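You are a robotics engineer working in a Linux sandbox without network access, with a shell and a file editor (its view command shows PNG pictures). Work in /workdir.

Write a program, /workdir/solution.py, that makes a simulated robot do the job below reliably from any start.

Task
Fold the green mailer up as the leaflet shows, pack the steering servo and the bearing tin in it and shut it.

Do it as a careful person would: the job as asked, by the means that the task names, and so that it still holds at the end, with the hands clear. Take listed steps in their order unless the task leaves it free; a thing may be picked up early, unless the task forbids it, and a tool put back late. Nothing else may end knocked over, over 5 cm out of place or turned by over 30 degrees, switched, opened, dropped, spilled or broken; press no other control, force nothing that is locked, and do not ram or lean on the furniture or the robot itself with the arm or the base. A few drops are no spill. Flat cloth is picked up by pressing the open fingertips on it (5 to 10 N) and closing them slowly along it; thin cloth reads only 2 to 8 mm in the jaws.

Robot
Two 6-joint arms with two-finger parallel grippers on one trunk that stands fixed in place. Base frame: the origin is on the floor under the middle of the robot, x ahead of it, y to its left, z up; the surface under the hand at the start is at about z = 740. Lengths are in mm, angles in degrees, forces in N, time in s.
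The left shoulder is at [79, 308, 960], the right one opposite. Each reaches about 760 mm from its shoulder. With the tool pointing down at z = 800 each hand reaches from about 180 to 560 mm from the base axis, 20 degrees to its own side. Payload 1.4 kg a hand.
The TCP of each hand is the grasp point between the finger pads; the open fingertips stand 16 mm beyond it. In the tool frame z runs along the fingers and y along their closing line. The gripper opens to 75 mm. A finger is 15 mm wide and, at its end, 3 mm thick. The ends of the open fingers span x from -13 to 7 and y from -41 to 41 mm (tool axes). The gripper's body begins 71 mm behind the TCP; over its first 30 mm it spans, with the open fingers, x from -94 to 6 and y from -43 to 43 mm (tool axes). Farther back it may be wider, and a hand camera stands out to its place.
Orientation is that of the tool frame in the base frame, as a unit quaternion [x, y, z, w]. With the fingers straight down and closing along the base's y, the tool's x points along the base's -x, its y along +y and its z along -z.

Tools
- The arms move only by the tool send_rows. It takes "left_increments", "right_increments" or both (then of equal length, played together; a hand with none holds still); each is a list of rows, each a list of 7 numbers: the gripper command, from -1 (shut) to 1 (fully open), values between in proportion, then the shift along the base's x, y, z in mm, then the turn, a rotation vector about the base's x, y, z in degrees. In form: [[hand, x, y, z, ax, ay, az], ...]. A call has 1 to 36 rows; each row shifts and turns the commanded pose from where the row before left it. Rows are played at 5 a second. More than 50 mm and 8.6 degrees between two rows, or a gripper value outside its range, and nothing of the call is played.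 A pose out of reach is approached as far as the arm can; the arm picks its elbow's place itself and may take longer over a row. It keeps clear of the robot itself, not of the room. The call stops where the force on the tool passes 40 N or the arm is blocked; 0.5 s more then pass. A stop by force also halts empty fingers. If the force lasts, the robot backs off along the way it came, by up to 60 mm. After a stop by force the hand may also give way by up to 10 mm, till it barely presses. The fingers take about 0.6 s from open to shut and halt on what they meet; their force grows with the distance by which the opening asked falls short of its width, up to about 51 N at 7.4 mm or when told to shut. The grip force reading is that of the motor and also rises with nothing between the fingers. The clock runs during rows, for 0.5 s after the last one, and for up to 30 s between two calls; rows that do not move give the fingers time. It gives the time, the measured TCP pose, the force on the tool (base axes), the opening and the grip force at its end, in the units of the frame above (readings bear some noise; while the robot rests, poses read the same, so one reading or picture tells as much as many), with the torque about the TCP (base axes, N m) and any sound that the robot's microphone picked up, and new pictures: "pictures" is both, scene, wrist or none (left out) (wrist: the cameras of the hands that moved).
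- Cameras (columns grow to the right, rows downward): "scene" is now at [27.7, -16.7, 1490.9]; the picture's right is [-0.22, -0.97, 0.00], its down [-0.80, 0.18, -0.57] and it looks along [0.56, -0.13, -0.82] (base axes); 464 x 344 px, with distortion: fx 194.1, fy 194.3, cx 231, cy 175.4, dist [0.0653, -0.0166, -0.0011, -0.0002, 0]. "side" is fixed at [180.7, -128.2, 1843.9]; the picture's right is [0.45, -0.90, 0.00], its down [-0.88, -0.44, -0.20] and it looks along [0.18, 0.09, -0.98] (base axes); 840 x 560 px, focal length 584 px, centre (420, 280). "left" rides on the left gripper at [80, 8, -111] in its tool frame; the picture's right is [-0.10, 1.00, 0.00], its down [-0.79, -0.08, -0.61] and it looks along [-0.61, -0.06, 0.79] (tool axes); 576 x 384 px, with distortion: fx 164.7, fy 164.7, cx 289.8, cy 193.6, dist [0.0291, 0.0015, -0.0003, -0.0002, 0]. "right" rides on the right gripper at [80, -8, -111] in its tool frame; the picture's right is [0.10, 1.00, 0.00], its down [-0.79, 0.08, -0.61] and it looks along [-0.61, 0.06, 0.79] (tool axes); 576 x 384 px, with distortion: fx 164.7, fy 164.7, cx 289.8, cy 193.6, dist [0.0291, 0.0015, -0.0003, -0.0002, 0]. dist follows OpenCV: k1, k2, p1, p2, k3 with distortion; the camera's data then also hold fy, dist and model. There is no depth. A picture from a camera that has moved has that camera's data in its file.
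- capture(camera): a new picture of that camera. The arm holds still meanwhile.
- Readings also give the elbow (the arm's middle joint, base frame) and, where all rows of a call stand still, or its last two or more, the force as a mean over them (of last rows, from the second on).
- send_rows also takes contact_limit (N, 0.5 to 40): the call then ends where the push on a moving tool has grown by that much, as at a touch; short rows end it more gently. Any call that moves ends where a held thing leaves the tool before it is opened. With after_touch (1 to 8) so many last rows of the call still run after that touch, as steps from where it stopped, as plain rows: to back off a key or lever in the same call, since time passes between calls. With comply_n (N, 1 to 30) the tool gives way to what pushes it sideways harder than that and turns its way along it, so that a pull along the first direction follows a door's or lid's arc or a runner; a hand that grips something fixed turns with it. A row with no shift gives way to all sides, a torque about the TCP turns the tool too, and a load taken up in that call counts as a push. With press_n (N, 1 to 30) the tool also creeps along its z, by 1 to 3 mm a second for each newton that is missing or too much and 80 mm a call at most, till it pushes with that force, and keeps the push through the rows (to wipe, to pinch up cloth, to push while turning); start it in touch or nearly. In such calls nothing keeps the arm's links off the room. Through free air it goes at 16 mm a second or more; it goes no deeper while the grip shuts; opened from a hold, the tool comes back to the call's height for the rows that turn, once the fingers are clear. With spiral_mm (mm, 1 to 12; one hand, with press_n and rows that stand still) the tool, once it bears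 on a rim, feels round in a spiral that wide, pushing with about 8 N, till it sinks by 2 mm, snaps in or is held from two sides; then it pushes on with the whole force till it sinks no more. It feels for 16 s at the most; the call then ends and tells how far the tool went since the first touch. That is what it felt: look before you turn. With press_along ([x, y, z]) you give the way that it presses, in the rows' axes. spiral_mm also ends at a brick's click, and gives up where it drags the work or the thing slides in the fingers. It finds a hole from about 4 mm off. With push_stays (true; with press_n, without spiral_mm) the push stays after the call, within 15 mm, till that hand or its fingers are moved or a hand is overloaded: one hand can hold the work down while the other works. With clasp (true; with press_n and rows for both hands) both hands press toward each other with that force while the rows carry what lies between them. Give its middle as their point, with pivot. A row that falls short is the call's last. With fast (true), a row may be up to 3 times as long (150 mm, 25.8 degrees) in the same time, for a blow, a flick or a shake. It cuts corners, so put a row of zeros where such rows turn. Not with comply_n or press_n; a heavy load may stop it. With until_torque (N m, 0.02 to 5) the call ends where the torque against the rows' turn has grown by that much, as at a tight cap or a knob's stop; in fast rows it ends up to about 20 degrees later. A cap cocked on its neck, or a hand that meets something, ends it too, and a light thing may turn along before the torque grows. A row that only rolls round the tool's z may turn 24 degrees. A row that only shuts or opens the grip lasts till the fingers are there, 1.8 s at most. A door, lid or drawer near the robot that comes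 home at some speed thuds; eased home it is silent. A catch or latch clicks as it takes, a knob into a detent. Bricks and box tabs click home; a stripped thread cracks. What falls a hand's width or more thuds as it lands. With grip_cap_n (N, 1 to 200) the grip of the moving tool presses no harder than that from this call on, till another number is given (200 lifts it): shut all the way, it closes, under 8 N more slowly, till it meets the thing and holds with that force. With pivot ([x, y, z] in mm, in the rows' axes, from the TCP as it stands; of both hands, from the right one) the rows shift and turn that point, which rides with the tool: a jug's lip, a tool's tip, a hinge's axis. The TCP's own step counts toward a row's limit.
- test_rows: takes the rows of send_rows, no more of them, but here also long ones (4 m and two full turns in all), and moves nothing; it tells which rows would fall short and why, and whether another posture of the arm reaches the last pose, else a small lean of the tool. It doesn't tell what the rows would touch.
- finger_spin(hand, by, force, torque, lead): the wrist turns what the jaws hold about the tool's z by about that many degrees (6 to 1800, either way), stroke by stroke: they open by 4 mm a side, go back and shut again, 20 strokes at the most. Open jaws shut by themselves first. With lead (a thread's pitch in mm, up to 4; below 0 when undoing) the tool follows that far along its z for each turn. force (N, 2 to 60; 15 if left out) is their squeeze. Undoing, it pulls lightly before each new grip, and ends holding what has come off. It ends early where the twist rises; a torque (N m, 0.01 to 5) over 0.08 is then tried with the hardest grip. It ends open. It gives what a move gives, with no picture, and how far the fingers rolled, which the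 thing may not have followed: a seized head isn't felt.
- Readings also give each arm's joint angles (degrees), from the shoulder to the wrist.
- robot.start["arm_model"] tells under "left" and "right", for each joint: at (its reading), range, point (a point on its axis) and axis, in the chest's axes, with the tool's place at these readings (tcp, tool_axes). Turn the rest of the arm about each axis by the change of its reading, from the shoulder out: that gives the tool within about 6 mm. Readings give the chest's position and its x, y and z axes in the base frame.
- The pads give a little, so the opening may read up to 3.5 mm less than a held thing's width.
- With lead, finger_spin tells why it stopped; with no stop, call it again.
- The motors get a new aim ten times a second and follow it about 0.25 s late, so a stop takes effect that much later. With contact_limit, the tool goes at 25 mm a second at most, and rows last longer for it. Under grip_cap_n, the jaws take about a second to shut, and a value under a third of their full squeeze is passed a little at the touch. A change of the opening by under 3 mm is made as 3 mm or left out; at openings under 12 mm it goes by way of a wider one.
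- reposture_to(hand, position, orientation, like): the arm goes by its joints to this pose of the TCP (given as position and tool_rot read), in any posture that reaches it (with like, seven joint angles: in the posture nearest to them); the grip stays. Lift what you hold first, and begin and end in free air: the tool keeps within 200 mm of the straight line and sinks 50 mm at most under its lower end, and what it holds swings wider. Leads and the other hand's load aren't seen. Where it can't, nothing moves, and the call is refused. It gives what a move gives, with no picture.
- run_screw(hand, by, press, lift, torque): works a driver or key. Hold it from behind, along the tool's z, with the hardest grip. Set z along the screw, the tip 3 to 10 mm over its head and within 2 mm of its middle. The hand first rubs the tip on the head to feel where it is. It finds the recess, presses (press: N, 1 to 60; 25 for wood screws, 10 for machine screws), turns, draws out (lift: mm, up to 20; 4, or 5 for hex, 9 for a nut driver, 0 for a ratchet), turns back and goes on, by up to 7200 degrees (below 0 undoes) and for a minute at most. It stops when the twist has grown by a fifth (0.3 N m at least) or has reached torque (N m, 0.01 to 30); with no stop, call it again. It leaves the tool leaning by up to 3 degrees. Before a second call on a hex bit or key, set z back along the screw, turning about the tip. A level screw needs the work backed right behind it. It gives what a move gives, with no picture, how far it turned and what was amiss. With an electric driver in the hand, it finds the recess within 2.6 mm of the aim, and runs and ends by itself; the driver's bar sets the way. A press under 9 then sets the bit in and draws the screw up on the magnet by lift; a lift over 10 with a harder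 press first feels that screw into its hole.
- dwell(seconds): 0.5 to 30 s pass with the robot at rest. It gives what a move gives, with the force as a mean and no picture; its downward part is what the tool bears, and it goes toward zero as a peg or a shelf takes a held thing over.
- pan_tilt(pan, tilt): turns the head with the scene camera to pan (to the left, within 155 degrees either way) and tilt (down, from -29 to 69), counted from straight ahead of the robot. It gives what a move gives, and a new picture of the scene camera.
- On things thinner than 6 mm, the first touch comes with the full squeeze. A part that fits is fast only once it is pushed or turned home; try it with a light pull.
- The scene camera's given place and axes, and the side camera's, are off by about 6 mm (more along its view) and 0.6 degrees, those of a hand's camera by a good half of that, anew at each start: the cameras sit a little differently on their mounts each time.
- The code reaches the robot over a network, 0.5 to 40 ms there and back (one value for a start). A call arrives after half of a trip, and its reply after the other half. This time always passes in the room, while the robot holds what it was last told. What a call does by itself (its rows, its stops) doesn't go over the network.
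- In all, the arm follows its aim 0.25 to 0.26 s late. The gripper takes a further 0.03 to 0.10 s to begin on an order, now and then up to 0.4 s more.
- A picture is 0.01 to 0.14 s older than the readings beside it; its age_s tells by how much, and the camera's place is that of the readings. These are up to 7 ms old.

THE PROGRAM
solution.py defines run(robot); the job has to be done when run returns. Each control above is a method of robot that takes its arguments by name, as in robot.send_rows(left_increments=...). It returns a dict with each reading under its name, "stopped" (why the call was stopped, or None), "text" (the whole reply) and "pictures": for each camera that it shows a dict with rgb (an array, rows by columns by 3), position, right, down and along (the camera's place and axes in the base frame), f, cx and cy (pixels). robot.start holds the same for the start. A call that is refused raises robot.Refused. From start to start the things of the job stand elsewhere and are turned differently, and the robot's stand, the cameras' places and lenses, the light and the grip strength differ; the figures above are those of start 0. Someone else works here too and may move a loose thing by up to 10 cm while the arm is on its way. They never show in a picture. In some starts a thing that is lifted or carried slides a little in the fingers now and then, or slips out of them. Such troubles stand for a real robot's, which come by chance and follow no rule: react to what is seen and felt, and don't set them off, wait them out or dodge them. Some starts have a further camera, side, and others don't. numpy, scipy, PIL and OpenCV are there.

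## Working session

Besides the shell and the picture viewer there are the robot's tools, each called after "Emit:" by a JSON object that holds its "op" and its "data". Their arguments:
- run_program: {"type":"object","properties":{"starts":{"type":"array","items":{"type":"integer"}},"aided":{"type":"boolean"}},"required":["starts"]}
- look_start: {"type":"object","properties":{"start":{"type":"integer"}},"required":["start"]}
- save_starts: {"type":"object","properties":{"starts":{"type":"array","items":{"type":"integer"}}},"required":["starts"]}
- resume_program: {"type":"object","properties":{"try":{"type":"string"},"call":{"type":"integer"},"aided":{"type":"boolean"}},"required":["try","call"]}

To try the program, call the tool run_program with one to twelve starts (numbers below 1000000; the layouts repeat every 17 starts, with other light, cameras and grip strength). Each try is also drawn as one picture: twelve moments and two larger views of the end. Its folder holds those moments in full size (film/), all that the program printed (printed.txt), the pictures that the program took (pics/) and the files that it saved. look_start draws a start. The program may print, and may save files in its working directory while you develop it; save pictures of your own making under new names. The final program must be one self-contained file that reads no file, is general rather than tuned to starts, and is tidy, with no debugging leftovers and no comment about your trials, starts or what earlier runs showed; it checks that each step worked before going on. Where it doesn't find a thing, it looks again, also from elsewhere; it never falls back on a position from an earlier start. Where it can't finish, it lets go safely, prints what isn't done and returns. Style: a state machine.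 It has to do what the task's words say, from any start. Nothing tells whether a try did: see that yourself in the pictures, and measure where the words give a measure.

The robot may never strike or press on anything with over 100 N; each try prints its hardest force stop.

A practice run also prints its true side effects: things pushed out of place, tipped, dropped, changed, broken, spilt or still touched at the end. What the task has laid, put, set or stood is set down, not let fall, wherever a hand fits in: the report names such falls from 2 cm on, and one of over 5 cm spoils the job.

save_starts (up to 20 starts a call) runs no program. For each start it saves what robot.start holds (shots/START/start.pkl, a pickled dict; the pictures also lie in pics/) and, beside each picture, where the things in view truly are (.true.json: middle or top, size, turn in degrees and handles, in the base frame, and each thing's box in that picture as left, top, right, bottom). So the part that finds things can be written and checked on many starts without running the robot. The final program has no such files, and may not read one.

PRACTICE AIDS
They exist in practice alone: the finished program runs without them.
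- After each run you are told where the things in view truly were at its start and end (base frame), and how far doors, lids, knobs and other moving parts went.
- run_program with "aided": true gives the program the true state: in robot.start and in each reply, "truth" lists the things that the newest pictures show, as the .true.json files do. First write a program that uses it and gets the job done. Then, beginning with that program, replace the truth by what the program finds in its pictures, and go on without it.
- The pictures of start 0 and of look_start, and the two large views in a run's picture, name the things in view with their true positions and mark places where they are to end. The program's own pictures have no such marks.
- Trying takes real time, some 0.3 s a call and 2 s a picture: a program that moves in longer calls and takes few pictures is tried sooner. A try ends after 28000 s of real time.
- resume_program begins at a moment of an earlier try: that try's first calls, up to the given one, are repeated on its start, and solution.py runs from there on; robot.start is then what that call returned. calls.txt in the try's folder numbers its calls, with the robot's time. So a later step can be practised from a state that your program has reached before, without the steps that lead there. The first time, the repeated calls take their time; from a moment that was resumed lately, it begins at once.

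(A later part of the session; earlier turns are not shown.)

```bash
cd /workdir; cat src/a_base.py src/b_card.py src/c_arm.py
```

```text
import re
from collections import Counter
from typing import NamedTuple

import cv2
import numpy as np
from numpy.linalg import norm
from scipy.optimize import least_squares
from scipy.spatial.transform import Rotation

HANDS = ("left", "right")
EX, EY, EZ = np.eye(3)
TABLE = 740.0
FIELD = ((0, 900), (-750, 750))  # the part of the room that is searched, in x and y


def vec(*values):
    return np.array(values, float)


def unit(v):
    return np.asarray(v, float) / norm(v)


def skew(v):
    return np.array([[0, -v[2], v[1]], [v[2], 0, -v[0]], [-v[1], v[0], 0]])


def turn(axis, degrees):
    k, a = skew(unit(axis)), np.radians(degrees)
    return np.eye(3) + np.sin(a) * k + (1 - np.cos(a)) * k @ k


def from_rotvec(degrees):
    return Rotation.from_rotvec(np.radians(degrees)).as_matrix()


def to_rotvec(matrix):
    return np.degrees(Rotation.from_matrix(matrix).as_rotvec())


def wrap(degrees):
    return (degrees + 180) % 360 - 180


def frame(z, x):
    """Tool axes with the fingers along z and the camera's side toward x."""
    z = unit(z)
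    x = unit(np.asarray(x, float) - z * np.dot(x, z))
    return np.column_stack([x, np.cross(z, x), z])


def posture(side, inward, ahead, bearing):
    """Tool axes for the left (side 1) or right (side -1) hand.

    The fingers lean inward and ahead from straight down; the camera bears from the robot's side outward."""
    z = unit([np.tan(np.radians(ahead)), -side * np.tan(np.radians(inward)), -1])
    x = turn(EZ, -side * bearing) @ -EX
    return frame(z, x - (x @ z) / (1 - z[2]) * (z - EZ))


# ------------------------------------------------------------------ the mailer
# Its own frame: x along the base to the right, y toward the lid, z up from the table.

CARD = 3.0


def mirrored(half):
    return half + [(-x, y) for x, y in reversed(half)]


def build_panels():
    """name: (parent, point on the crease, crease axis, outline in the flat blank)"""
    corner = [(52.5 + 22 * np.cos(a), 248.5 + 22 * np.sin(a)) for a in np.radians([0, 22, 45, 68, 90])]
    notch = [(10.5, -113), (9.1, -107.8), (5.2, -103.9)]
    panels = {
        "base": (None, (0, 0), EX, mirrored([(90.7, -54), (90.7, 54)])),
        "front": ("base", (0, -54), -EX, mirrored([(0.1, -102.5)] + notch[::-1] + [(87.4, -113), (87.4, -54)])),
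        "back": ("base", (0, 54), EX, mirrored([(87.4, 54), (87.4, 113)])),
        "lid": ("back", (0, 113), EX, mirrored([(79.2, 113), (79.2, 217.5)])),
        "tuck": ("lid", (0, 217.5), EX, mirrored([(74.5, 217.5)] + corner)),
    }
    ear = [(87.4, 57), (133, 57), (137, 61), (137, 96), (112, 110), (87.4, 111)]
    wing = [(79.2, 116), (90, 118), (102, 125.5), (115, 139), (129, 160), (129, 193), (79.2, 210.5)]
    for s, side in ((1, "R"), (-1, "L")):
        parts = {
            "outer": ("base", 90.7, [(90.7, -54.5), (149.9, -54.5), (149.9, 54.5), (90.7, 54.5)]),
            "top": ("outer" + side, 149.9, [(149.9, -51), (156.6, -51), (156.6, 51), (149.9, 51)]),
            "inner": ("top" + side, 156.6, [(156.6, -51), (214, -48), (214, 48), (156.6, 51)]),
            "front_ear": ("front", 87.4, [(x, -y) for x, y in reversed(ear)]),
            "back_ear": ("back", 87.4, ear),
            "wing": ("lid", 79.2, wing),
        }
        for name, (parent, x, outline) in parts.items():
            panels[name + side] = (parent, (s * x, 0), -s * EY, [(s * a, b) for a, b in outline[::s]])
    return panels


PANELS = build_panels()
NAMES = list(PANELS)
CREASES = NAMES[1:]
CREASE_LENGTHS = dict(front=175, back=175, lid=158, front_ear=54, back_ear=54)


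def lineage(name):
    return [] if name == "base" else lineage(PANELS[name][0]) + [name]


def sample_outline(outline, pitch):
    """Points along an outline and the direction of the edge at each."""
    points, tangents = [], []
    for a, b in zip(outline, outline[1:] + outline[:1]):
        a, b = vec(*a, 0), vec(*b, 0)
        n = max(1, round(norm(b - a) / pitch))
        points += [a + (b - a) * (i + 0.5) / n for i in range(n)]
        tangents += [unit(b - a)] * n
    return np.array(points), np.array(tangents)


def fine_outline(outline):
    points = []
    for a, b in zip(outline, outline[1:] + outline[:1]):
        n = int(np.hypot(b[0] - a[0], b[1] - a[1]) // 25) + 1
        points += list(np.linspace(vec(*a, 0), vec(*b, 0), n, endpoint=False))
    return np.array(points)


EDGES = {name: sample_outline(panel[3], 4.0) for name, panel in PANELS.items()}
OUTLINES = {name: fine_outline(panel[3]) for name, panel in PANELS.items()}


class Mailer:
    """Where the mailer lies and how far each crease is folded."""

    def __init__(self, origin, yaw, angles=None):
        self.origin, self.yaw = np.array(origin, float), float(yaw)
        self.angles = dict(angles or dict.fromkeys(CREASES, 0.0))

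    def copy(self, **angles):
        return Mailer(self.origin, self.yaw, {**self.angles, **angles})

    def moved(self, x, y, yaw):
        return Mailer(self.origin + vec(x, y, 0), self.yaw + yaw, self.angles)

    @property
    def axes(self):
        return turn(EZ, self.yaw)

    def to_world(self, point):
        return np.asarray(point, float) @ self.axes.T + self.origin

    def to_own(self, point):
        return (np.asarray(point, float) - self.origin) @ self.axes

    def placements(self):
        """For each panel the rotation and shift that take the flat blank to the world."""
        placed = {"base": (self.axes, self.origin)}
        for name in CREASES:
            parent, point, axis, _ = PANELS[name]
            rot, shift = placed[parent]
            fold, pivot = turn(axis, self.angles[name]), vec(*point, CARD / 2)
            placed[name] = (rot @ fold, shift + rot @ (pivot - fold @ pivot))
        return placed

    def point(self, panel, x, y, z=0):
        """Where a point of the flat blank is now."""
        rot, shift = self.placements()[panel]
        return rot @ vec(x, y, z) + shift

    def normal(self, panel):
        """The way that a panel's inner face looks."""
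        return self.placements()[panel][0][:, 2]

    def crease(self, name):
        """A point on the crease and the axis that it folds about."""
        parent, point, axis, _ = PANELS[name]
        rot, shift = self.placements()[parent]
        return rot @ vec(*point, CARD / 2) + shift, rot @ axis

    def outlines(self):
        return [(OUTLINES[name] + CARD / 2 * EZ) @ rot.T + shift for name, (rot, shift) in self.placements().items()]


# ------------------------------------------------------------------ the arms

JOINTS = [0, 1, 3, 4, 5, 6]
SOFTNESS = np.degrees(1 / vec(80, 80, 80, 15, 15, 10))  # degrees that a motor gives for each N m
FLEX = vec(0.04, 0.04, 0.04, 0.6, 0.5, 0.6)  # and the joint beyond the motor
DEADBAND = vec(0.37, 1.05, 0.86, 0.95, 0.92, 0.72)  # degrees that a joint trails by friction
BACKLASH = vec(0.2, 0.08, 0.04, 0.07, 0.07, 0.09)
TIP = vec(-1, 0, 16)  # midway between the fingertips, in the tool frame

# How an arm truly stands: joint offsets, sag of joints 2, 4 and 5, shift and tilt of the
# shoulder, shift and turn of the hand's camera. What is expected, and how far it may be off.
ERRORS_EXPECTED = vec(*[0] * 6, 0.07, 0.35, -0.45, 0, 0, 0, 0, -0.2, *[0] * 6)
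ERRORS_SPREAD = vec(1, 1, 1, 4, 3, 4, 0.03, 0.2, 0.2, 20, 4, 4, 0.15, 0.2, 3, 3, 3, 0.3, 0.3, 0.3)


def turns(axis, degrees):
    k, a = skew(axis), np.radians(degrees)[:, None, None]
    return np.eye(3) + np.sin(a) * k + (1 - np.cos(a)) * (k @ k)


class Arm:
    """Kinematics of one arm. Joint angles come as rows; poses are those of TIP."""

    def __init__(self, hand, start):
        model, chest = start["arm_model"][hand], vec(*start["chest position"])
        self.hand = hand
        self.at = vec(*model["at"])[JOINTS]
        self.limits = np.array(model["range"])[JOINTS]
        self.points = np.array(model["point"])[JOINTS] + chest
        self.axes = [unit(a) for a in np.array(model["axis"])[JOINTS]]
        self.tool = Rotation.from_matrix(np.transpose(model["tool_axes"])).as_matrix()
        self.tip = model["tcp"] + chest + self.tool @ TIP
        tip, axes = self.read_pose(start)
        camera = View(start["pictures"][hand])
        self.mount = axes.T @ (camera.position - tip), axes.T @ camera.axes
        self.errors = ERRORS_EXPECTED.copy()

    def read_pose(self, reply):
        axes = Rotation.from_quat(reply[self.hand + "_tool_rot"]).as_matrix()
        return reply[self.hand + "_position"] + axes @ TIP, axes

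    def chain(self, q):
        """Tip, tool axes, and each joint's place and axis for an arm without errors."""
        rot, shift = np.tile(np.eye(3), (len(q), 1, 1)), np.zeros((len(q), 3))
        places, axes = [], []
        for point, axis, angle in zip(self.points, self.axes, (q - self.at).T):
            places.append(rot @ point + shift)
            axes.append(rot @ axis)
            rot = rot @ turns(axis, angle)
            shift = places[-1] - rot @ point
        return rot @ self.tip + shift, rot @ self.tool, np.stack(places, 1), np.stack(axes, 1)

    def unchain(self, tips, tools):
        """Joint angles for poses of an arm without errors, and the room left to the joints' ends."""
        q = np.tile(vec(0, 35, 85, 55, 90, 0), (len(tips), 1))
        out = tips - 150 * tools[:, :, 2] - self.points[0]
        q[:, 0] = np.degrees(np.arctan2(out[:, 1], out[:, 0])) * self.axes[0][2]
        for _ in range(60):
            tip, tool, places, axes = self.chain(q)
            miss = np.hstack([tips - tip, 200 * np.radians(to_rotvec(tools @ tool.transpose(0, 2, 1)))])
            if abs(miss).max() < 0.01:
                break
            jac = np.concatenate([np.cross(axes, tip[:, None] - places), 200 * axes], 2)
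            normal = jac @ jac.transpose(0, 2, 1) + 25 * np.eye(6)
            step = np.degrees(np.linalg.solve(normal, jac @ miss[..., None]))[..., 0]
            q += step / np.maximum(1, abs(step).max(1, keepdims=True) / 20)
        q[:, 5] = wrap(q[:, 5])
        room = np.minimum(q - self.limits[:, 0], self.limits[:, 1] - q).min(1)
        return q, np.where(abs(miss).max(1) < 0.5, room, -99)

    def sag(self, q):
        tip, tool, places, axes = self.chain(q)
        middles = np.concatenate([(places[:, 1:5] + places[:, 2:]) / 2, (tip + tool @ vec(-40, 0, -106))[:, None]], 1)
        weights = vec(1.5, 1, 0.45, 0.4, 0.7)[:, None] * -9.81e-3 * EZ
        bent = np.zeros_like(q)
        for j, give in zip((1, 3, 4), self.errors[6:9]):
            moment = np.cross(middles[:, j - 1:] - places[:, j, None], weights[j - 1:]).sum(1)
            bent[:, j] = give * (moment * axes[:, j]).sum(1)
        return bent

    def shoulder(self):
        tilt = from_rotvec([*self.errors[12:14], 0])
        return tilt, self.errors[9:12] + self.points[0] - tilt @ self.points[0]

    def pose(self, q):
        """Where the hand truly is at these motor angles."""
        tip, tool, _, _ = self.chain(q + self.errors[:6] + self.sag(q))
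        tilt, shift = self.shoulder()
        return tip @ tilt.T + shift, tilt @ tool

    def camera(self, q):
        tip, tool = self.pose(q)
        return tip + tool @ (self.mount[0] + self.errors[14:17]), tool @ from_rotvec(self.errors[17:]) @ self.mount[1]

    def solve(self, tips, tools):
        """Motor angles that truly put the hand at these poses, and the room left to the joints' ends."""
        tilt, shift = self.shoulder()
        q, room = self.unchain((np.array(tips) - shift) @ tilt, tilt.T @ np.array(tools))
        q = q - self.errors[:6] - self.sag(q)
        return q, np.where(room > -99, np.minimum(q - self.limits[:, 0], self.limits[:, 1] - q).min(1), room)

    def torques(self, q, loads):
        """What each joint has to exert, in N m, for the tip to exert these forces and moments."""
        tip, _, places, axes = self.chain(q)
        return (np.concatenate([np.cross(axes, tip[:, None] - places), axes], 2) @ loads[..., None])[..., 0] / 1000
```

```bash
cd /workdir; cat src/d_sight.py
```

```text
# ------------------------------------------------------------------ seeing

class View:
    """A picture with its camera."""

    def __init__(self, picture):
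        self.position = np.array(picture["position"], float)
        self.axes = Rotation.from_matrix(np.transpose([picture[k] for k in ("right", "down", "along")])).as_matrix()
        self.focal = vec(picture["f"], picture.get("fy", picture["f"]))
        self.centre = vec(picture["cx"], picture["cy"])
        self.dist = np.array(picture.get("dist", np.zeros(5)), float)
        self.rgb = picture["rgb"].astype(np.float32)
        self.size = vec(*self.rgb.shape[1::-1])
        red, green, blue = cv2.split(cv2.GaussianBlur(self.rgb, (0, 0), 0.8))
        total = red + green + blue + 25
        self.red = self.rgb[..., 0].copy()
        self.green, self.warm = (green - np.maximum(red, blue)) / total, (red - blue) / total
        woody = (self.green < 0) & (self.warm > 0.06) & (total > 200)
        spots = level_grid((320, 580), (-500, 500), TABLE, 10)
        columns, rows = self.project(spots[self.shows(spots)]).astype(int).T
        wood = np.transpose([self.warm[rows, columns], green[rows, columns]])[woody[rows, columns]]
        wood_warm, wood_light = np.median(wood, 0) if len(wood) else (0.13, 170)
        self.pallor, self.light = wood_warm - self.warm, green / wood_light  # both against the table's wood
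        self.card = self.green > 0.025
        self.wood = (abs(self.green + 0.06) < 0.06) & (self.pallor < 0.045) & (self.light > 0.35)
        self.evidence = np.select([self.card, self.wood, self.light > 0.45], [1, -1, -0.5], -0.1).astype(np.float32)

    def project(self, points):
        own = (points - self.position) @ self.axes
        flat = own[..., :2] / np.maximum(own[..., 2:], 5)
        r2 = np.minimum((flat * flat).sum(-1, keepdims=True), 6)
        k1, k2, p1, p2, _ = self.dist
        bent = flat * (1 + k1 * r2 + k2 * r2 * r2 + 2 * (flat @ vec(p2, p1))[..., None]) + r2 * vec(p2, p1)
        return np.clip(bent * self.focal + self.centre, -4000, 4000)

    def shows(self, points, margin=3):
        pixels = self.project(points)
        own = (points - self.position) @ self.axes
        inside = ((pixels > margin) & (pixels < self.size - 1 - margin)).all(-1)
        return inside & (own[..., 2] > 20) & (np.hypot(own[..., 0], own[..., 1]) < 2.2 * own[..., 2])

    def gradient(self, points, normals):
        """Pixels that each point's image moves along its normal for a millimetre along x, y and z."""
        here = self.project(points)
        return np.stack([((self.project(points + 0.1 * e) - here) * normals).sum(1) * 10 for e in np.eye(3)], 1)


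def sample(image, pixels):
    return cv2.remap(image, pixels.astype(np.float32), None, cv2.INTER_LINEAR, borderValue=0)


def cover(mailer, view):
    """The pixels that the mailer covers, at twice the picture's size."""
    mask = np.zeros((int(view.size[1] * 2), int(view.size[0] * 2)), np.uint8)
    for name, (rot, shift) in mailer.placements().items():
        faces = [view.project((OUTLINES[name] + z * EZ) @ rot.T + shift) for z in (0, CARD)]
        a, b = [np.round((face * 2 + 0.5) * 8).astype(np.int32) for face in faces]
        for polygon in [a, b, *np.stack([a, np.roll(a, 1, 0), np.roll(b, 1, 0), b], 1)]:
            cv2.fillPoly(mask, [polygon], 255, shift=3)
    return mask


def silhouette(mailer, view):
    """Points on the mailer's outline in the picture: panel, place, pixel and outward normal."""
    mask, found = cover(mailer, view), []
    for index, (name, (rot, shift)) in enumerate(mailer.placements().items()):
        points, tangents = EDGES[name]
        low, tangents = points @ rot.T + shift, tangents @ rot.T
        high = low + CARD * rot[:, 2]
        at_low, at_high = view.project(low), view.project(high)
        normals = (view.project(low + 0.5 * tangents) - at_low)[:, ::-1] * [1, -1]
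        normals /= norm(normals, axis=1, keepdims=True) + 1e-9
        outward = view.project(low + 0.5 * np.cross(tangents, rot[:, 2])) - at_low
        normals *= np.sign((outward * normals).sum(1, keepdims=True))
        upper = ((at_high - at_low) * normals).sum(1, keepdims=True) > 0
        places, pixels = np.where(upper, high, low), np.where(upper, at_high, at_low)
        beyond = pixels[:, None] + normals[:, None] * vec(1.2, 2.5, 4)[:, None]
        keep = view.shows(places) & (sample(mask, beyond * 2 + 0.5) < 60).all(1)
        found.append((np.full(keep.sum(), index), places[keep], pixels[keep], normals[keep]))
    return [np.concatenate(part) for part in zip(*found)]


def find_outline(view, pixels, normals, reach):
    """How far along each normal green card gives way to something lighter, and whether it does."""
    steps = np.arange(-reach - 3, reach + 3.01, 0.5)
    line = pixels[:, None] + normals[:, None] * steps[:, None]
    evidence, red = sample(view.evidence, line), sample(view.red, line)
    card, table = evidence > 0.5, evidence < -0.4
    c = np.arange(6, len(steps) - 6)
    rise = red[:, c + 1] - red[:, c - 1]
    edge = (card[:, c - 6] | card[:, c - 4]) & table[:, c + 4] & table[:, c + 6]
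    edge &= (rise >= np.roll(rise, 1, 1)) & (rise >= np.roll(rise, -1, 1))
    edge &= (rise > 0.2 * (red[:, c + 5] - red[:, c - 5])) & (red[:, c + 5] > 1.25 * red[:, c - 5])
    nearest = c[np.where(edge, abs(steps[c]), 1e3).argmin(1)]
    window = red[np.arange(len(pixels))[:, None], nearest[:, None] + np.arange(-5, 6)]
    dark, light = window[:, :2].mean(1, keepdims=True), window[:, -2:].mean(1, keepdims=True)
    share = np.clip((window[:, 2:-2] - dark) / np.maximum(light - dark, 1), 0, 1)
    return steps[nearest] + 1.75 - 0.5 * share.sum(1), edge.any(1)


def robust_step(jacobian, misses, scale, spread, drift):
    """A Gauss-Newton step that discounts outliers. The unknowns are already drift from their expected values."""
    prior, step = np.diag(1 / spread**2), np.zeros(len(spread))
    for widen in (3, 1, 1, 1, 1):
        weights = 0.25 / (scale**2 + ((misses - jacobian @ step) / widen) ** 2)
        information = jacobian.T @ (jacobian * weights[:, None]) + prior
        step = np.linalg.solve(information, jacobian.T @ (weights * misses) - prior @ drift)
    return step, information


def place_camera(mailer, view, reaches, shift, tilt):
    """Moves the view's camera, by about shift and tilt, till the mailer's outline fits. Gives the covariance, or None."""
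    position, axes, drift, spread = view.position, view.axes, np.zeros(7), np.repeat([shift, tilt, 0.3], [3, 3, 1])
    for reach in reaches:
        _, places, pixels, normals = silhouette(mailer, view)
        if len(places) < 60:
            return None
        misses, seen = find_outline(view, pixels, normals, reach)
        places, misses = places[seen], misses[seen] - drift[6]
        gradient = view.gradient(places, normals[seen])
        jacobian = np.hstack([-gradient, -np.radians(np.cross(places - view.position, gradient)), np.ones((len(places), 1))])
        step, information = robust_step(jacobian, misses, max(0.5, reach / 6), spread, drift)
        drift += step
        view.position, view.axes = position + drift[:3], from_rotvec(drift[3:6]) @ axes
    if (abs(misses - jacobian @ step) < 0.7).sum() < max(100, 0.7 * len(misses)):
        return None
    return np.linalg.inv(information)[:6, :6]


def levers(mailer, panels, places, creases):
    """How each place moves with the mailer's x, y and yaw and with each of these creases."""
    moves = [np.broadcast_to(EX, places.shape), np.broadcast_to(EY, places.shape), np.radians(np.cross(EZ, places - mailer.origin))]
    for name in creases:
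        point, axis = mailer.crease(name)
        carried = np.array([name in lineage(other) for other in NAMES])[panels]
        moves.append(np.radians(np.cross(axis, places - point)) * carried[:, None])
    return np.stack(moves, 2)


def track(mailer, views, creases=(), reaches=(20, 14, 10, 6, 4, 3, 3)):
    """Fits the mailer's place and the angles of these creases to the views."""
    own = 3 + len(creases)
    spread = np.concatenate([vec(15, 15, 6), np.full(len(creases), 15.0)] + [vec(0.7, 0.7, 0.7, 0.15, 0.15, 0.15, 0.3)] * len(views))
    drift, fitted = np.zeros(len(spread)), mailer
    for reach in reaches:
        blocks, all_misses = [], []
        for i, view in enumerate(views):
            panels, places, pixels, normals = silhouette(fitted, view)
            if not len(places):
                continue
            misses, seen = find_outline(view, pixels, normals, reach)
            panels, places, gradient = panels[seen], places[seen], view.gradient(places[seen], normals[seen])
            block, camera = np.zeros((len(places), len(spread))), slice(own + 7 * i, own + 7 * i + 7)
            block[:, :own] = (gradient[:, None] @ levers(fitted, panels, places, creases))[:, 0]
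            block[:, camera] = np.hstack([-gradient, -np.radians(np.cross(places - view.position, gradient)), np.ones((len(places), 1))])
            blocks.append(block)
            all_misses.append(misses[seen] - block[:, camera] @ drift[camera])
        step, information = robust_step(np.vstack(blocks), np.concatenate(all_misses), max(0.5, reach / 6), spread, drift)
        drift += step
        fitted = Mailer(mailer.origin + vec(*drift[:2], 0), mailer.yaw + drift[2], mailer.angles)
        for name, change in zip(creases, drift[3:]):
            fitted.angles[name] += change
    return fitted


def agreement(mailer, views):
    """Square millimetres of card that the views show where this mailer would be, less what they show else."""
    outlines, total = mailer.outlines(), 0
    points, cuts = np.vstack(outlines), np.cumsum([len(outline) for outline in outlines])[:-1]
    for view in views:
        mask = np.zeros(view.evidence.shape, np.uint8)
        for polygon in np.split(np.round(view.project(points) * 8).astype(np.int32), cuts):
            cv2.fillPoly(mask, [polygon], 1, shift=3)
        depth = max((mailer.origin - view.position) @ view.axes[:, 2], 0.7 * norm(mailer.origin - view.position))
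        total += cv2.mean(view.evidence, mask)[0] * cv2.countNonZero(mask) * (depth / view.focal[0]) ** 2
    return total


def search_place(mailer, views):
    """Shifts and turns the mailer, by ever smaller steps, while it agrees better with the views."""
    score = agreement(mailer, views)
    for step in (32, 16, 8, 4, 2):
        for _ in range(12):
            options = [mailer.moved(*(sign * step * e)) for e in np.diag([1, 1, 0.4]) for sign in (1, -1)]
            scores = [agreement(option, views) for option in options]
            if max(scores) <= score:
                break
            mailer, score = options[np.argmax(scores)], max(scores)
    return mailer


def search_creases(mailer, views):
    """Tries each crease at every angle. It keeps its angle unless another agrees clearly better."""
    expected = mailer.angles
    for name in CREASES * 2:
        options = [mailer] + [mailer.copy(**{name: angle}) for angle in range(0, 150, 6)]
        mailer = max(options, key=lambda m: agreement(m, views) - 40 * abs(m.angles[name] - expected[name]) ** 0.5)
    return mailer


def recognise(guesses, views):
    """The mailer as the views show it, starting from the best of these guesses at its creases."""
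    found = [search_place(search_creases(search_place(guess, views), views), views) for guess in guesses]
    scores = [agreement(mailer, views) - 200 * rank for rank, mailer in enumerate(found)]
    return track(found[np.argmax(scores)], views, CREASES, (8, 6, 4, 3, 3))


def share_seen(mailer, views):
    """Of what the views show where the mailer is meant to be, how much is card rather than table."""
    masks = [cv2.erode(cover(mailer, view), np.ones((5, 5)))[::2, ::2] > 0 for view in views]
    card = sum(view.card[mask].sum() for view, mask in zip(views, masks))
    return card / (card + sum(view.wood[mask].sum() for view, mask in zip(views, masks)) + 50)


def top_view(view, image, grid):
    """The image laid out on a level grid of places."""
    return sample(image.astype(np.float32), np.where(view.shows(grid, 0)[..., None], view.project(grid), -9))


def level_grid(xs, ys, height, pitch):
    return np.stack(np.meshgrid(np.arange(*xs, pitch), np.arange(*ys, pitch), [height], indexing="ij"), -1)[:, :, 0]


def stencil(outlines, pitch, half):
    """A square grid, half cells from its middle to each side, that is 1 within the outlines."""
    shape = np.zeros((2 * half + 1,) * 2, np.uint8)
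    for outline in outlines:
        cv2.fillPoly(shape, [np.round((outline[:, 1::-1] / pitch + half) * 8).astype(np.int32)], 1, shift=3)
    return shape


def find_blank(view):
    """The flat blank's rough place, and how well it matches, up to 1."""
    pitch, half = 5, 62
    grid = level_grid(*FIELD, TABLE + CARD, pitch)
    plan = np.pad(top_view(view, 1.0 * view.card - view.wood, grid), half)
    best = (-np.inf,)
    for yaw in range(-180, 180, 3):
        shape = stencil(Mailer([0, 0, 0], yaw).outlines(), pitch, half)
        pattern = (2.0 * shape - cv2.dilate(shape, np.ones((7, 7)))).astype(np.float32)
        _, score, _, (column, row) = cv2.minMaxLoc(cv2.matchTemplate(plan, pattern, cv2.TM_CCORR))
        best = max(best, (score / abs(pattern).sum(), yaw, row, column))
    score, yaw, row, column = best
    return Mailer(grid[row, column] - CARD * EZ, yaw), score


class Table:
    """Where the table's top is free: from near to far in its middle, and by how much around each place."""

    def __init__(self, view, mailer, things):
        pitch = 5
        self.grid = level_grid(*FIELD, TABLE, pitch)
        blank = cv2.dilate(cover(mailer, view), np.ones((13, 13)))[::2, ::2] > 0
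        free = top_view(view, view.wood | blank, self.grid) > 0.5
        for place in [thing.place for thing in things if thing.place is not None]:
            free |= norm(self.grid - place, axis=2) < 55
        free = cv2.medianBlur(free.astype(np.uint8), 5)
        self.room = cv2.distanceTransform(free, cv2.DIST_L2, 3) * pitch
        xs, taken = self.grid[:, 0, 0], free[:, abs(self.grid[0, :, 1]) < 180].mean(1) < 0.9
        middle = mailer.origin[0] + 70
        self.near, self.far = xs[taken & (xs < middle)].max(initial=0), xs[taken & (xs > middle)].min(initial=xs[-1])


class Thing:
    """A thing to be packed. Its solid is given by points around its middle, lying with its length along x."""

    def __init__(self, name, solid, width, round_):
        self.name, self.solid, self.width, self.round = name, np.array(solid, float), width, round_
        self.place, self.yaw, self.match = None, 0.0, 0.0

    def marks(self, view):
        """Two maps of the picture: where it looks like the thing, and where it shows the thing's own sign."""
        if self.round:
            pale = np.clip((view.pallor - 0.02) / 0.03, 0, 1) * ~view.card
            return pale * (view.light > 0.3), pale * (view.light > 0.5)
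        dark = np.clip((0.7 - view.light) / 0.25, 0, 1) * ~view.card
        return dark, (view.green < -0.13) & (view.warm > 0.15)

    def spot(self, view, around, span, pitch, enough=0.42):
        """Looks for the thing within span of a place, and tells whether it is there. If not, its place is unknown."""
        half, middle = int(56 / pitch), vec(*around[:2], TABLE + self.solid[:, 2].mean())
        across = vec(-1, 1) * (span + half * pitch)
        grid = level_grid(middle[0] + across, middle[1] + across, middle[2], pitch)
        like, sign, ground = [top_view(view, image, grid) for image in (*self.marks(view), view.wood | view.card)]
        best = (-np.inf,)
        for yaw in [0] if self.round else range(0, 180, 4):
            rays = self.solid @ turn(EZ, yaw).T + vec(*middle[:2], TABLE) - view.position
            shadow = (view.position + rays * (middle - view.position)[2] / rays[:, 2:] - middle)[:, :2]
            inside = stencil([cv2.convexHull(shadow.astype(np.float32))[:, 0]], pitch, half)
            away = cv2.distanceTransform(1 - inside, cv2.DIST_L2, 3) * pitch
            rim, ring = (away > 0) & (away < 10), (away > 14) & (away < 26)
            means = [cv2.matchTemplate(image, (zone / zone.sum()).astype(np.float32), cv2.TM_CCORR)
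                     for image, zone in ((like, inside), (like, rim), (sign, inside), (ground, ring))]
            match = (means[0] - means[1]) * np.minimum(means[2] / 0.08, 1) * np.minimum(means[3] + 0.1, 1) ** 3
            _, score, _, (column, row) = cv2.minMaxLoc(match)
            best = max(best, (score, yaw, row, column))
        self.match, self.yaw, row, column = best
        self.place = vec(*grid[row + half, column + half, :2], TABLE) if self.match > enough else None
        return self.place is not None


def things_to_pack():
    servo = [(x, y, z) for x in (-21, 21) for y in (-14, 14) for z in (0, 20)]
    tin = [(23 * np.cos(a), 23 * np.sin(a), 16) for a in np.radians(range(0, 360, 15))]
    return [Thing("steering servo", servo, 30, False), Thing("bearing tin", tin, 47, True)]
```

```bash
cd /workdir; cat src/e_rig.py src/f_bench.py
```

```text
# ------------------------------------------------------------------ moving

class Trouble(Exception):
    """A step went wrong; the hands have to get clear and the scene be looked at anew."""


def load(force, lever=(0, 0, 0)):
    """Force and moment about TIP of a force that the hand exerts at lever from TIP."""
    return np.concatenate([force, np.cross(lever, force)])


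class Way(NamedTuple):
    """A waypoint of TIP. What is left out stays as it was; push is the force, or load, that the hand is to exert."""
    tip: object = None
    tool: object = None
    opening: object = None
    push: object = None
    rows: object = None


class Hand(Arm):
    """An arm with what it was last told. Commands lead the aim by the joints' friction and by the push."""

    def __init__(self, hand, start):
        super().__init__(hand, start)
        self.side, self.mark = (1, "L") if hand == "left" else (-1, "R")
        self.usual_lead = np.zeros(6)
        self.opening = start[hand + "_gripper_width"]
        self.restart(start)

    def restart(self, reply):
        self.sent = *self.read_pose(reply), self.opening
        self.heading, self.lead, self.push = np.zeros(6), np.zeros(6), np.zeros(6)
        self.read(reply)
        self.aim = self.motors.copy()

    def read(self, reply):
        tip, tool = self.read_pose(reply)
        self.motors = self.unchain(tip[None], tool[None])[0][0]
        self.width, self.force = reply[self.hand + "_gripper_width"], vec(*reply[self.hand + "_wrist_force"])

    @property
    def angles(self):
        return self.motors - BACKLASH * self.heading - FLEX * self.torques(self.motors[None], self.push[None])[0]

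    def now(self):
        return [part[0] for part in self.pose(self.angles[None])]

    def aimed(self):
        return [part[0] for part in self.pose(self.aim[None])]

    def reaches(self, ways, room=2):
        return self.solve([w.tip for w in ways], [w.tool for w in ways])[1].min() > room

    def eased(self, tip, tool, opening=None):
        """A waypoint whose fingers lean away from the shoulder as far as the arm needs to reach it."""
        axis = np.cross(tip - self.points[0], EZ)
        ways = (Way(tip, turn(axis, angle) @ tool, opening) for angle in range(0, 45, 4))
        return next((way for way in ways if self.reaches([way], 7)), Way(tip, tool, opening))

    def trace(self, ways, pace, swing):
        """Joint angles, opening and push for each row of a way through these waypoints."""
        (tip, tool), opening, push, steps = self.aimed(), self.opening, self.push, []
        for way in ways:
            shift = np.zeros(3) if way.tip is None else way.tip - tip
            twist = np.zeros(3) if way.tool is None else to_rotvec(way.tool @ tool.T)
            widen = 0 if way.opening is None else way.opening - opening
            press = np.zeros(6) if way.push is None else np.pad(way.push, (0, 6 - len(way.push))) - push
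            rows = way.rows or int(max(norm(shift) / pace, norm(twist) / swing, abs(widen) / 25, norm(press[:3]) / 5)) + 1
            for share in np.arange(1, rows + 1) / rows:
                steps.append((tip + share * shift, from_rotvec(share * twist) @ tool, opening + share * widen, push + share * press))
            tip, tool, opening, push = steps[-1]
        tips, tools, openings, pushes = map(np.array, zip(*steps))
        q, room = self.solve(tips, tools)
        if room.min() < 0:
            raise Trouble(f"the {self.hand} hand can't reach {tips[room.argmin()].round()}")
        return q, openings, pushes

    def command(self, q, openings, pushes):
        """The poses to command for the joints to go along q."""
        leads = []
        for target in q:
            travel = target - self.aim
            self.heading = np.clip(self.heading + travel / 0.2, -1, 1)
            self.lead = self.usual_lead + (self.lead - self.usual_lead) * np.exp(-abs(travel) / 3)
            self.aim = target
            leads.append(self.lead + (DEADBAND + BACKLASH) * self.heading)
        commanded = np.clip(q + leads + (SOFTNESS + FLEX) * self.torques(q, pushes), self.limits[:, 0] + 0.7, self.limits[:, 1] - 0.7)
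        self.opening, self.push = openings[-1], pushes[-1]
        return list(zip(*self.chain(commanded)[:2], openings))

    def rows(self, poses):
        """Rows for send_rows that lead through these commanded poses."""
        rows = []
        for tip, tool, opening in poses:
            shift = tip - self.sent[0] - (tool - self.sent[1]) @ TIP
            rows.append([np.clip(opening / 37.5 - 1, -1, 1), *shift, *to_rotvec(tool @ self.sent[1].T)])
            self.sent = tip, tool, opening
        return rows

    def mend(self):
        """Changes the leads so that each joint makes up what it lacks of its aim."""
        lack = self.aim - self.angles
        lacking = abs(lack) > 0.07
        onward = lacking & (np.sign(lack) * self.heading > 0.9)
        self.usual_lead += 0.15 * lack * (abs(self.heading) > 0.9)
        self.lead += lack * np.where(onward, 1, 0.4 * lacking)
        self.heading = np.where(lacking, np.sign(lack), self.heading)


class Rig:
    """Both hands, the cameras and the microphone."""

    def __init__(self, robot):
        self.robot = robot
        self.hands = [Hand(name, robot.start) for name in HANDS]
        self.scene_camera, self.heard = None, ""

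    def take(self, reply):
        self.heard += str(reply.get("heard", ""))
        for hand in self.hands:
            hand.read(reply)
        short = [value for key, value in reply.items() if "out of reach" in key]
        if reply["stopped"] or short:
            for hand in self.hands:
                hand.restart(reply)
            raise Trouble(reply["stopped"] or short[0])

    def move(self, paths, pace=30, swing=7, **options):
        """Takes each hand of paths through its waypoints, at so many millimetres and degrees a row."""
        traces = {hand: hand.trace(ways, pace, swing) for hand, ways in paths.items()}
        count = max(len(q) for q, _, _ in traces.values())
        self.play({hand: hand.command(*[np.concatenate([part, part[[-1] * (count - len(part))]]) for part in trace])
                   for hand, trace in traces.items()}, **options)

    def play(self, plans, **options):
        """Sends commanded poses. Card that gives way in the jaws stops a call as a lost load does; it then goes on."""
        rows = np.array([hand.rows(poses) for hand, poses in plans.items()])
        splits = np.maximum(norm(rows[..., 1:4], axis=2) / 49, norm(rows[..., 4:], axis=2) / 8.4).max(0).astype(int) + 1
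        rows[..., 1:] /= splits[:, None]
        rows, sources = np.repeat(rows, splits, 1), np.repeat(np.arange(len(splits)), splits)
        for first in range(0, len(sources), 36):
            parts = {hand.hand + "_increments": part[first:first + 36].tolist() for hand, part in zip(plans, rows)}
            reply = self.robot.send_rows(**parts, **options)
            if "left the tool" in (reply["stopped"] or ""):
                row = re.search(r"row (\d+)", reply["stopped"])
                played = sources[min(first + int(row[1]) - 1, len(sources) - 1)] if row else -1
                return self.resume(reply, {hand: poses[played:] for hand, poses in plans.items()}, options)
            self.take(reply)

    def resume(self, reply, plans, options):
        resting = {hand: [hand.sent] * 2 for hand in self.hands if hand not in plans}
        self.take({**reply, "stopped": None})
        for hand in self.hands:
            hand.sent = *hand.read_pose(reply), hand.opening
        if resting:
            self.play(resting)
        self.play(plans, **options)

    def settle(self, hands, within=1.5):
        """Brings hands that are in free air right onto their aims."""
        self.move({hand: [Way(rows=1)] for hand in hands})
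        for _ in range(4):
            off = [hand for hand in hands if norm(hand.now()[0] - hand.aimed()[0]) > within]
            if not off:
                return
            for hand in off:
                hand.mend()
            self.move({hand: [Way(rows=2)] for hand in off})

    def wait(self, seconds):
        self.take(self.robot.dwell(seconds=seconds))

    def look(self, hand):
        view = View(self.robot.capture(camera=hand.hand)["pictures"][hand.hand])
        view.position, view.axes = [part[0] for part in hand.camera(hand.angles[None])]
        return view

    def survey(self):
        view = View(self.robot.capture(camera="scene")["pictures"]["scene"])
        view.position, view.axes = self.scene_camera or (view.position, view.axes)
        return view

    def aim_head(self, pan, tilt):
        self.scene_camera = None
        self.take(self.robot.pan_tilt(pan=pan, tilt=tilt))


def calibrate(hands, sightings, mailer):
    """Fits the arms' errors and the blank's place to sightings: hand, joint angles, view and covariance.

    Each sighting's camera was fitted to the blank as it lies in mailer. Gives the blank and the typical miss."""
    size = len(ERRORS_EXPECTED)
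    slack = np.diag(vec(0.5, 0.5, 0.5, 0.1, 0.1, 0.1) ** 2)
    groups = []
    for hand in hands:
        own = [s for s in sightings if s[0] is hand]
        if own:
            groups.append((hand, np.array([s[1] for s in own]), mailer.to_own([s[2].position for s in own]),
                           mailer.axes.T @ np.array([s[2].axes for s in own]),
                           np.array([np.linalg.inv(np.linalg.cholesky(s[3] + slack)) for s in own])))

    def moved(x):
        return Mailer(mailer.origin + x[-4:-1] * vec(10, 10, 1), mailer.yaw + 1.5 * x[-1])

    def misses(x):
        blank, parts = moved(x), []
        for i, (hand, q, positions, axes, whiten) in enumerate(groups):
            hand.errors = ERRORS_EXPECTED + ERRORS_SPREAD * x[i * size:(i + 1) * size]
            position, rot = hand.camera(q)
            miss = np.hstack([blank.to_world(positions) - position, to_rotvec(blank.axes @ axes @ rot.transpose(0, 2, 1))])
            parts.append((whiten @ miss[..., None]).ravel())
        return np.concatenate(parts + [x])

    x = least_squares(misses, np.zeros(len(groups) * size + 4), method="lm", xtol=1e-4).x
    return moved(x), np.sqrt(np.mean(misses(x)[:-len(x)] ** 2))


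# ------------------------------------------------------------------ what all steps share

RELAXED = np.zeros(3)
FULL_GRIP = 200


def stand_off(tool, normal):
    """How far the shut fingertips reach from TIP along a normal."""
    return 6 * abs(tool[:, 0] @ normal) + 3 * abs(tool[:, 1] @ normal)


def toward(axis, way):
    """The axis or its opposite, whichever points along the way."""
    return axis if axis @ way > 0 else -axis


class Bench:
    """The rig, what is known of the table and the things on it, and the moves that all steps are made of."""

    def __init__(self, robot):
        self.rig = Rig(robot)
        self.left, self.right = self.hands = self.rig.hands
        self.mailer, self.table, self.things = None, None, things_to_pack()

    def other(self, hand):
        return self.right if hand is self.left else self.left

    def lid_side(self):
        """The hand that the lid points to while the mailer lies sideways."""
        return self.left if self.mailer.axes[1, 1] > 0 else self.right

    def outward(self, hand):
        """The way from the box to a hand's side, while the lid is at the back."""
        return -hand.side * self.mailer.axes[:, 0]

    def lean(self, hand, inward, ahead, bearing):
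        """A posture that is square to the mailer."""
        return turn(EZ, (self.mailer.yaw + 45) % 90 - 45) @ posture(hand.side, inward, ahead, bearing)

    def go(self, hand, *ways, **options):
        self.rig.move({hand: ways}, **options)

    def withdraw(self, goals):
        """Draws each hand back along its fingers, then out to its side, then to its goal."""
        paths = {}
        for hand, goal in goals.items():
            tip, tool = hand.aimed()
            clear = tip - tool[:, 2] * np.clip((TABLE + 80 - tip[2]) / max(-tool[2, 2], 0.1), 0, 130)
            aside = vec(min(clear[0], goal.tip[0]), goal.tip[1], max(clear[2], goal.tip[2] - 30))
            paths[hand] = [hand.eased(clear, tool), hand.eased(aside, tool), goal, Way(rows=2)]
            paths[hand].insert(0, Way(push=RELAXED))
        self.rig.move(paths, pace=40, grip_cap_n=FULL_GRIP)

    def park(self, *hands):
        """Takes hands out of the scene camera's view of the table."""
        self.withdraw({hand: Way(vec(240, 440 * hand.side, TABLE + 210), posture(hand.side, 0, 0, 0)) for hand in hands})

    def stand_by(self, *hands):
        """Takes hands to where their cameras see all of the mailer."""
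        m, goals = self.mailer, {}
        for hand in hands:
            out = 230 + 70 * max(0, hand.side * m.axes[1, 1])
            spot = vec(np.clip(m.origin[0] - 20, 310, 420), m.origin[1] + hand.side * out, TABLE + 130)
            goals[hand] = Way(spot, posture(hand.side, 25, 15, 0))
        self.withdraw(goals)

    def observe(self, hands, *earlier):
        """Finds the mailer's place and creases anew. Gives the scene camera's view."""
        self.stand_by(*hands)
        views = [self.rig.survey()] + [self.rig.look(hand) for hand in hands]
        found = recognise([self.mailer, *earlier], views)
        if share_seen(found, views) < 0.93:
            raise Trouble("the mailer doesn't look as expected")
        self.mailer = found
        return views[0]

    def confirm(self, hand):
        """Checks with a hand's camera that the mailer still lies where it was seen."""
        views = [self.rig.look(hand)]
        found = search_place(self.mailer, views)
        gain = agreement(found, views) - agreement(self.mailer, views)
        if gain > 1500 and norm(found.origin - self.mailer.origin) + 2 * abs(found.yaw - self.mailer.yaw) > 10:
            raise Trouble("the mailer has moved")

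    def approach(self, hand, tip, tool, opening):
        """Turns the hand where it stands, then brings it in."""
        self.go(hand, hand.eased(hand.aimed()[0], tool, opening), hand.eased(tip, tool), Way(rows=2), pace=40)

    def descend(self, hand, tip, tool, run_up):
        """Comes down from above and along the fingers to a place just short of a touch."""
        self.go(hand, Way(tip - run_up * tool[:, 2], tool), Way(tip, rows=4), Way(rows=1))
        self.rig.settle([hand])

    def press(self, hand, spot, tool, force, check=True):
        """Holds the card down at a spot with shut fingers."""
        self.approach(hand, spot + 85 * EZ, tool, 0)
        if check:
            self.confirm(hand)
        self.go(hand, Way(spot + 8 * EZ, tool, rows=5), Way(rows=1))
        self.rig.settle([hand], 2.5)
        self.go(hand, Way(spot, rows=2), Way(push=-force * EZ), Way(rows=1))

    def lift_off(self, hand, height):
        tip, tool = hand.aimed()
        self.go(hand, Way(push=RELAXED, rows=4), Way(tip + 8 * EZ, rows=2), hand.eased(tip + height * EZ, tool))

    def grip_front(self, hand, x, depth, tool, opening=40, upright=False, cap=FULL_GRIP, check=True):
        """Takes the front wall by its faces, and sets it upright if asked. Gives the place of the grip."""
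        m = self.mailer
        spot = m.point("front", x, depth - 113, CARD / 2)
        above = spot - (depth + 14) * tool[:, 2]
        self.approach(hand, vec(*(above - 25 * tool[:, 2])[:2], TABLE + 100), tool, opening)
        if check:
            self.confirm(hand)
        self.descend(hand, above, tool, 25)
        if upright:
            m.angles["front"] = 88
        held = m.point("front", x, depth - 113, CARD / 2)
        self.go(hand, Way(spot, rows=4), Way(held, opening=0, rows=3), Way(rows=3), grip_cap_n=cap)
        if not 1 < hand.width < 9:
            raise Trouble("the front wall isn't in the jaws")
        return held

    def release_front(self, hand):
        tip, tool = hand.aimed()
        self.go(hand, Way(push=RELAXED, rows=2), Way(opening=18, rows=3), Way(tip - 40 * tool[:, 2]), grip_cap_n=FULL_GRIP)

    def behind(self, crease, angle, panel, x, y, tool, effort=1, gap=0):
        """A waypoint with the shut fingers on a panel's outer face, pushing a crease to that angle."""
        m = self.mailer.copy(**{crease: angle})
        spot, normal, (pivot, axis) = m.point(panel, x, y), m.normal(panel), m.crease(crease)
        tip = spot - normal * (stand_off(tool, normal) + gap)
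        tip[2] = max(tip[2], TABLE + 1 + stand_off(tool, EZ))
        moment = CREASE_LENGTHS[crease.rstrip("RL")] * 1.3 * np.radians(0.45 * angle + 4)
        return Way(tip, tool, push=effort * normal * moment / (np.cross(spot - pivot, normal) @ axis), rows=1)

    def tipping(self, crease, tip, tool, follow):
        """Waypoints, by angle and force, that tip the box about a crease whose panel is held down."""
        pivot, axis = self.mailer.crease(crease)

        def way(angle, force):
            lever = turn(-axis, angle) @ (tip - pivot)
            return Way(pivot + lever, turn(-axis, follow * angle) @ tool, push=force * unit(np.cross(-axis, lever)), rows=1)
        return way
```

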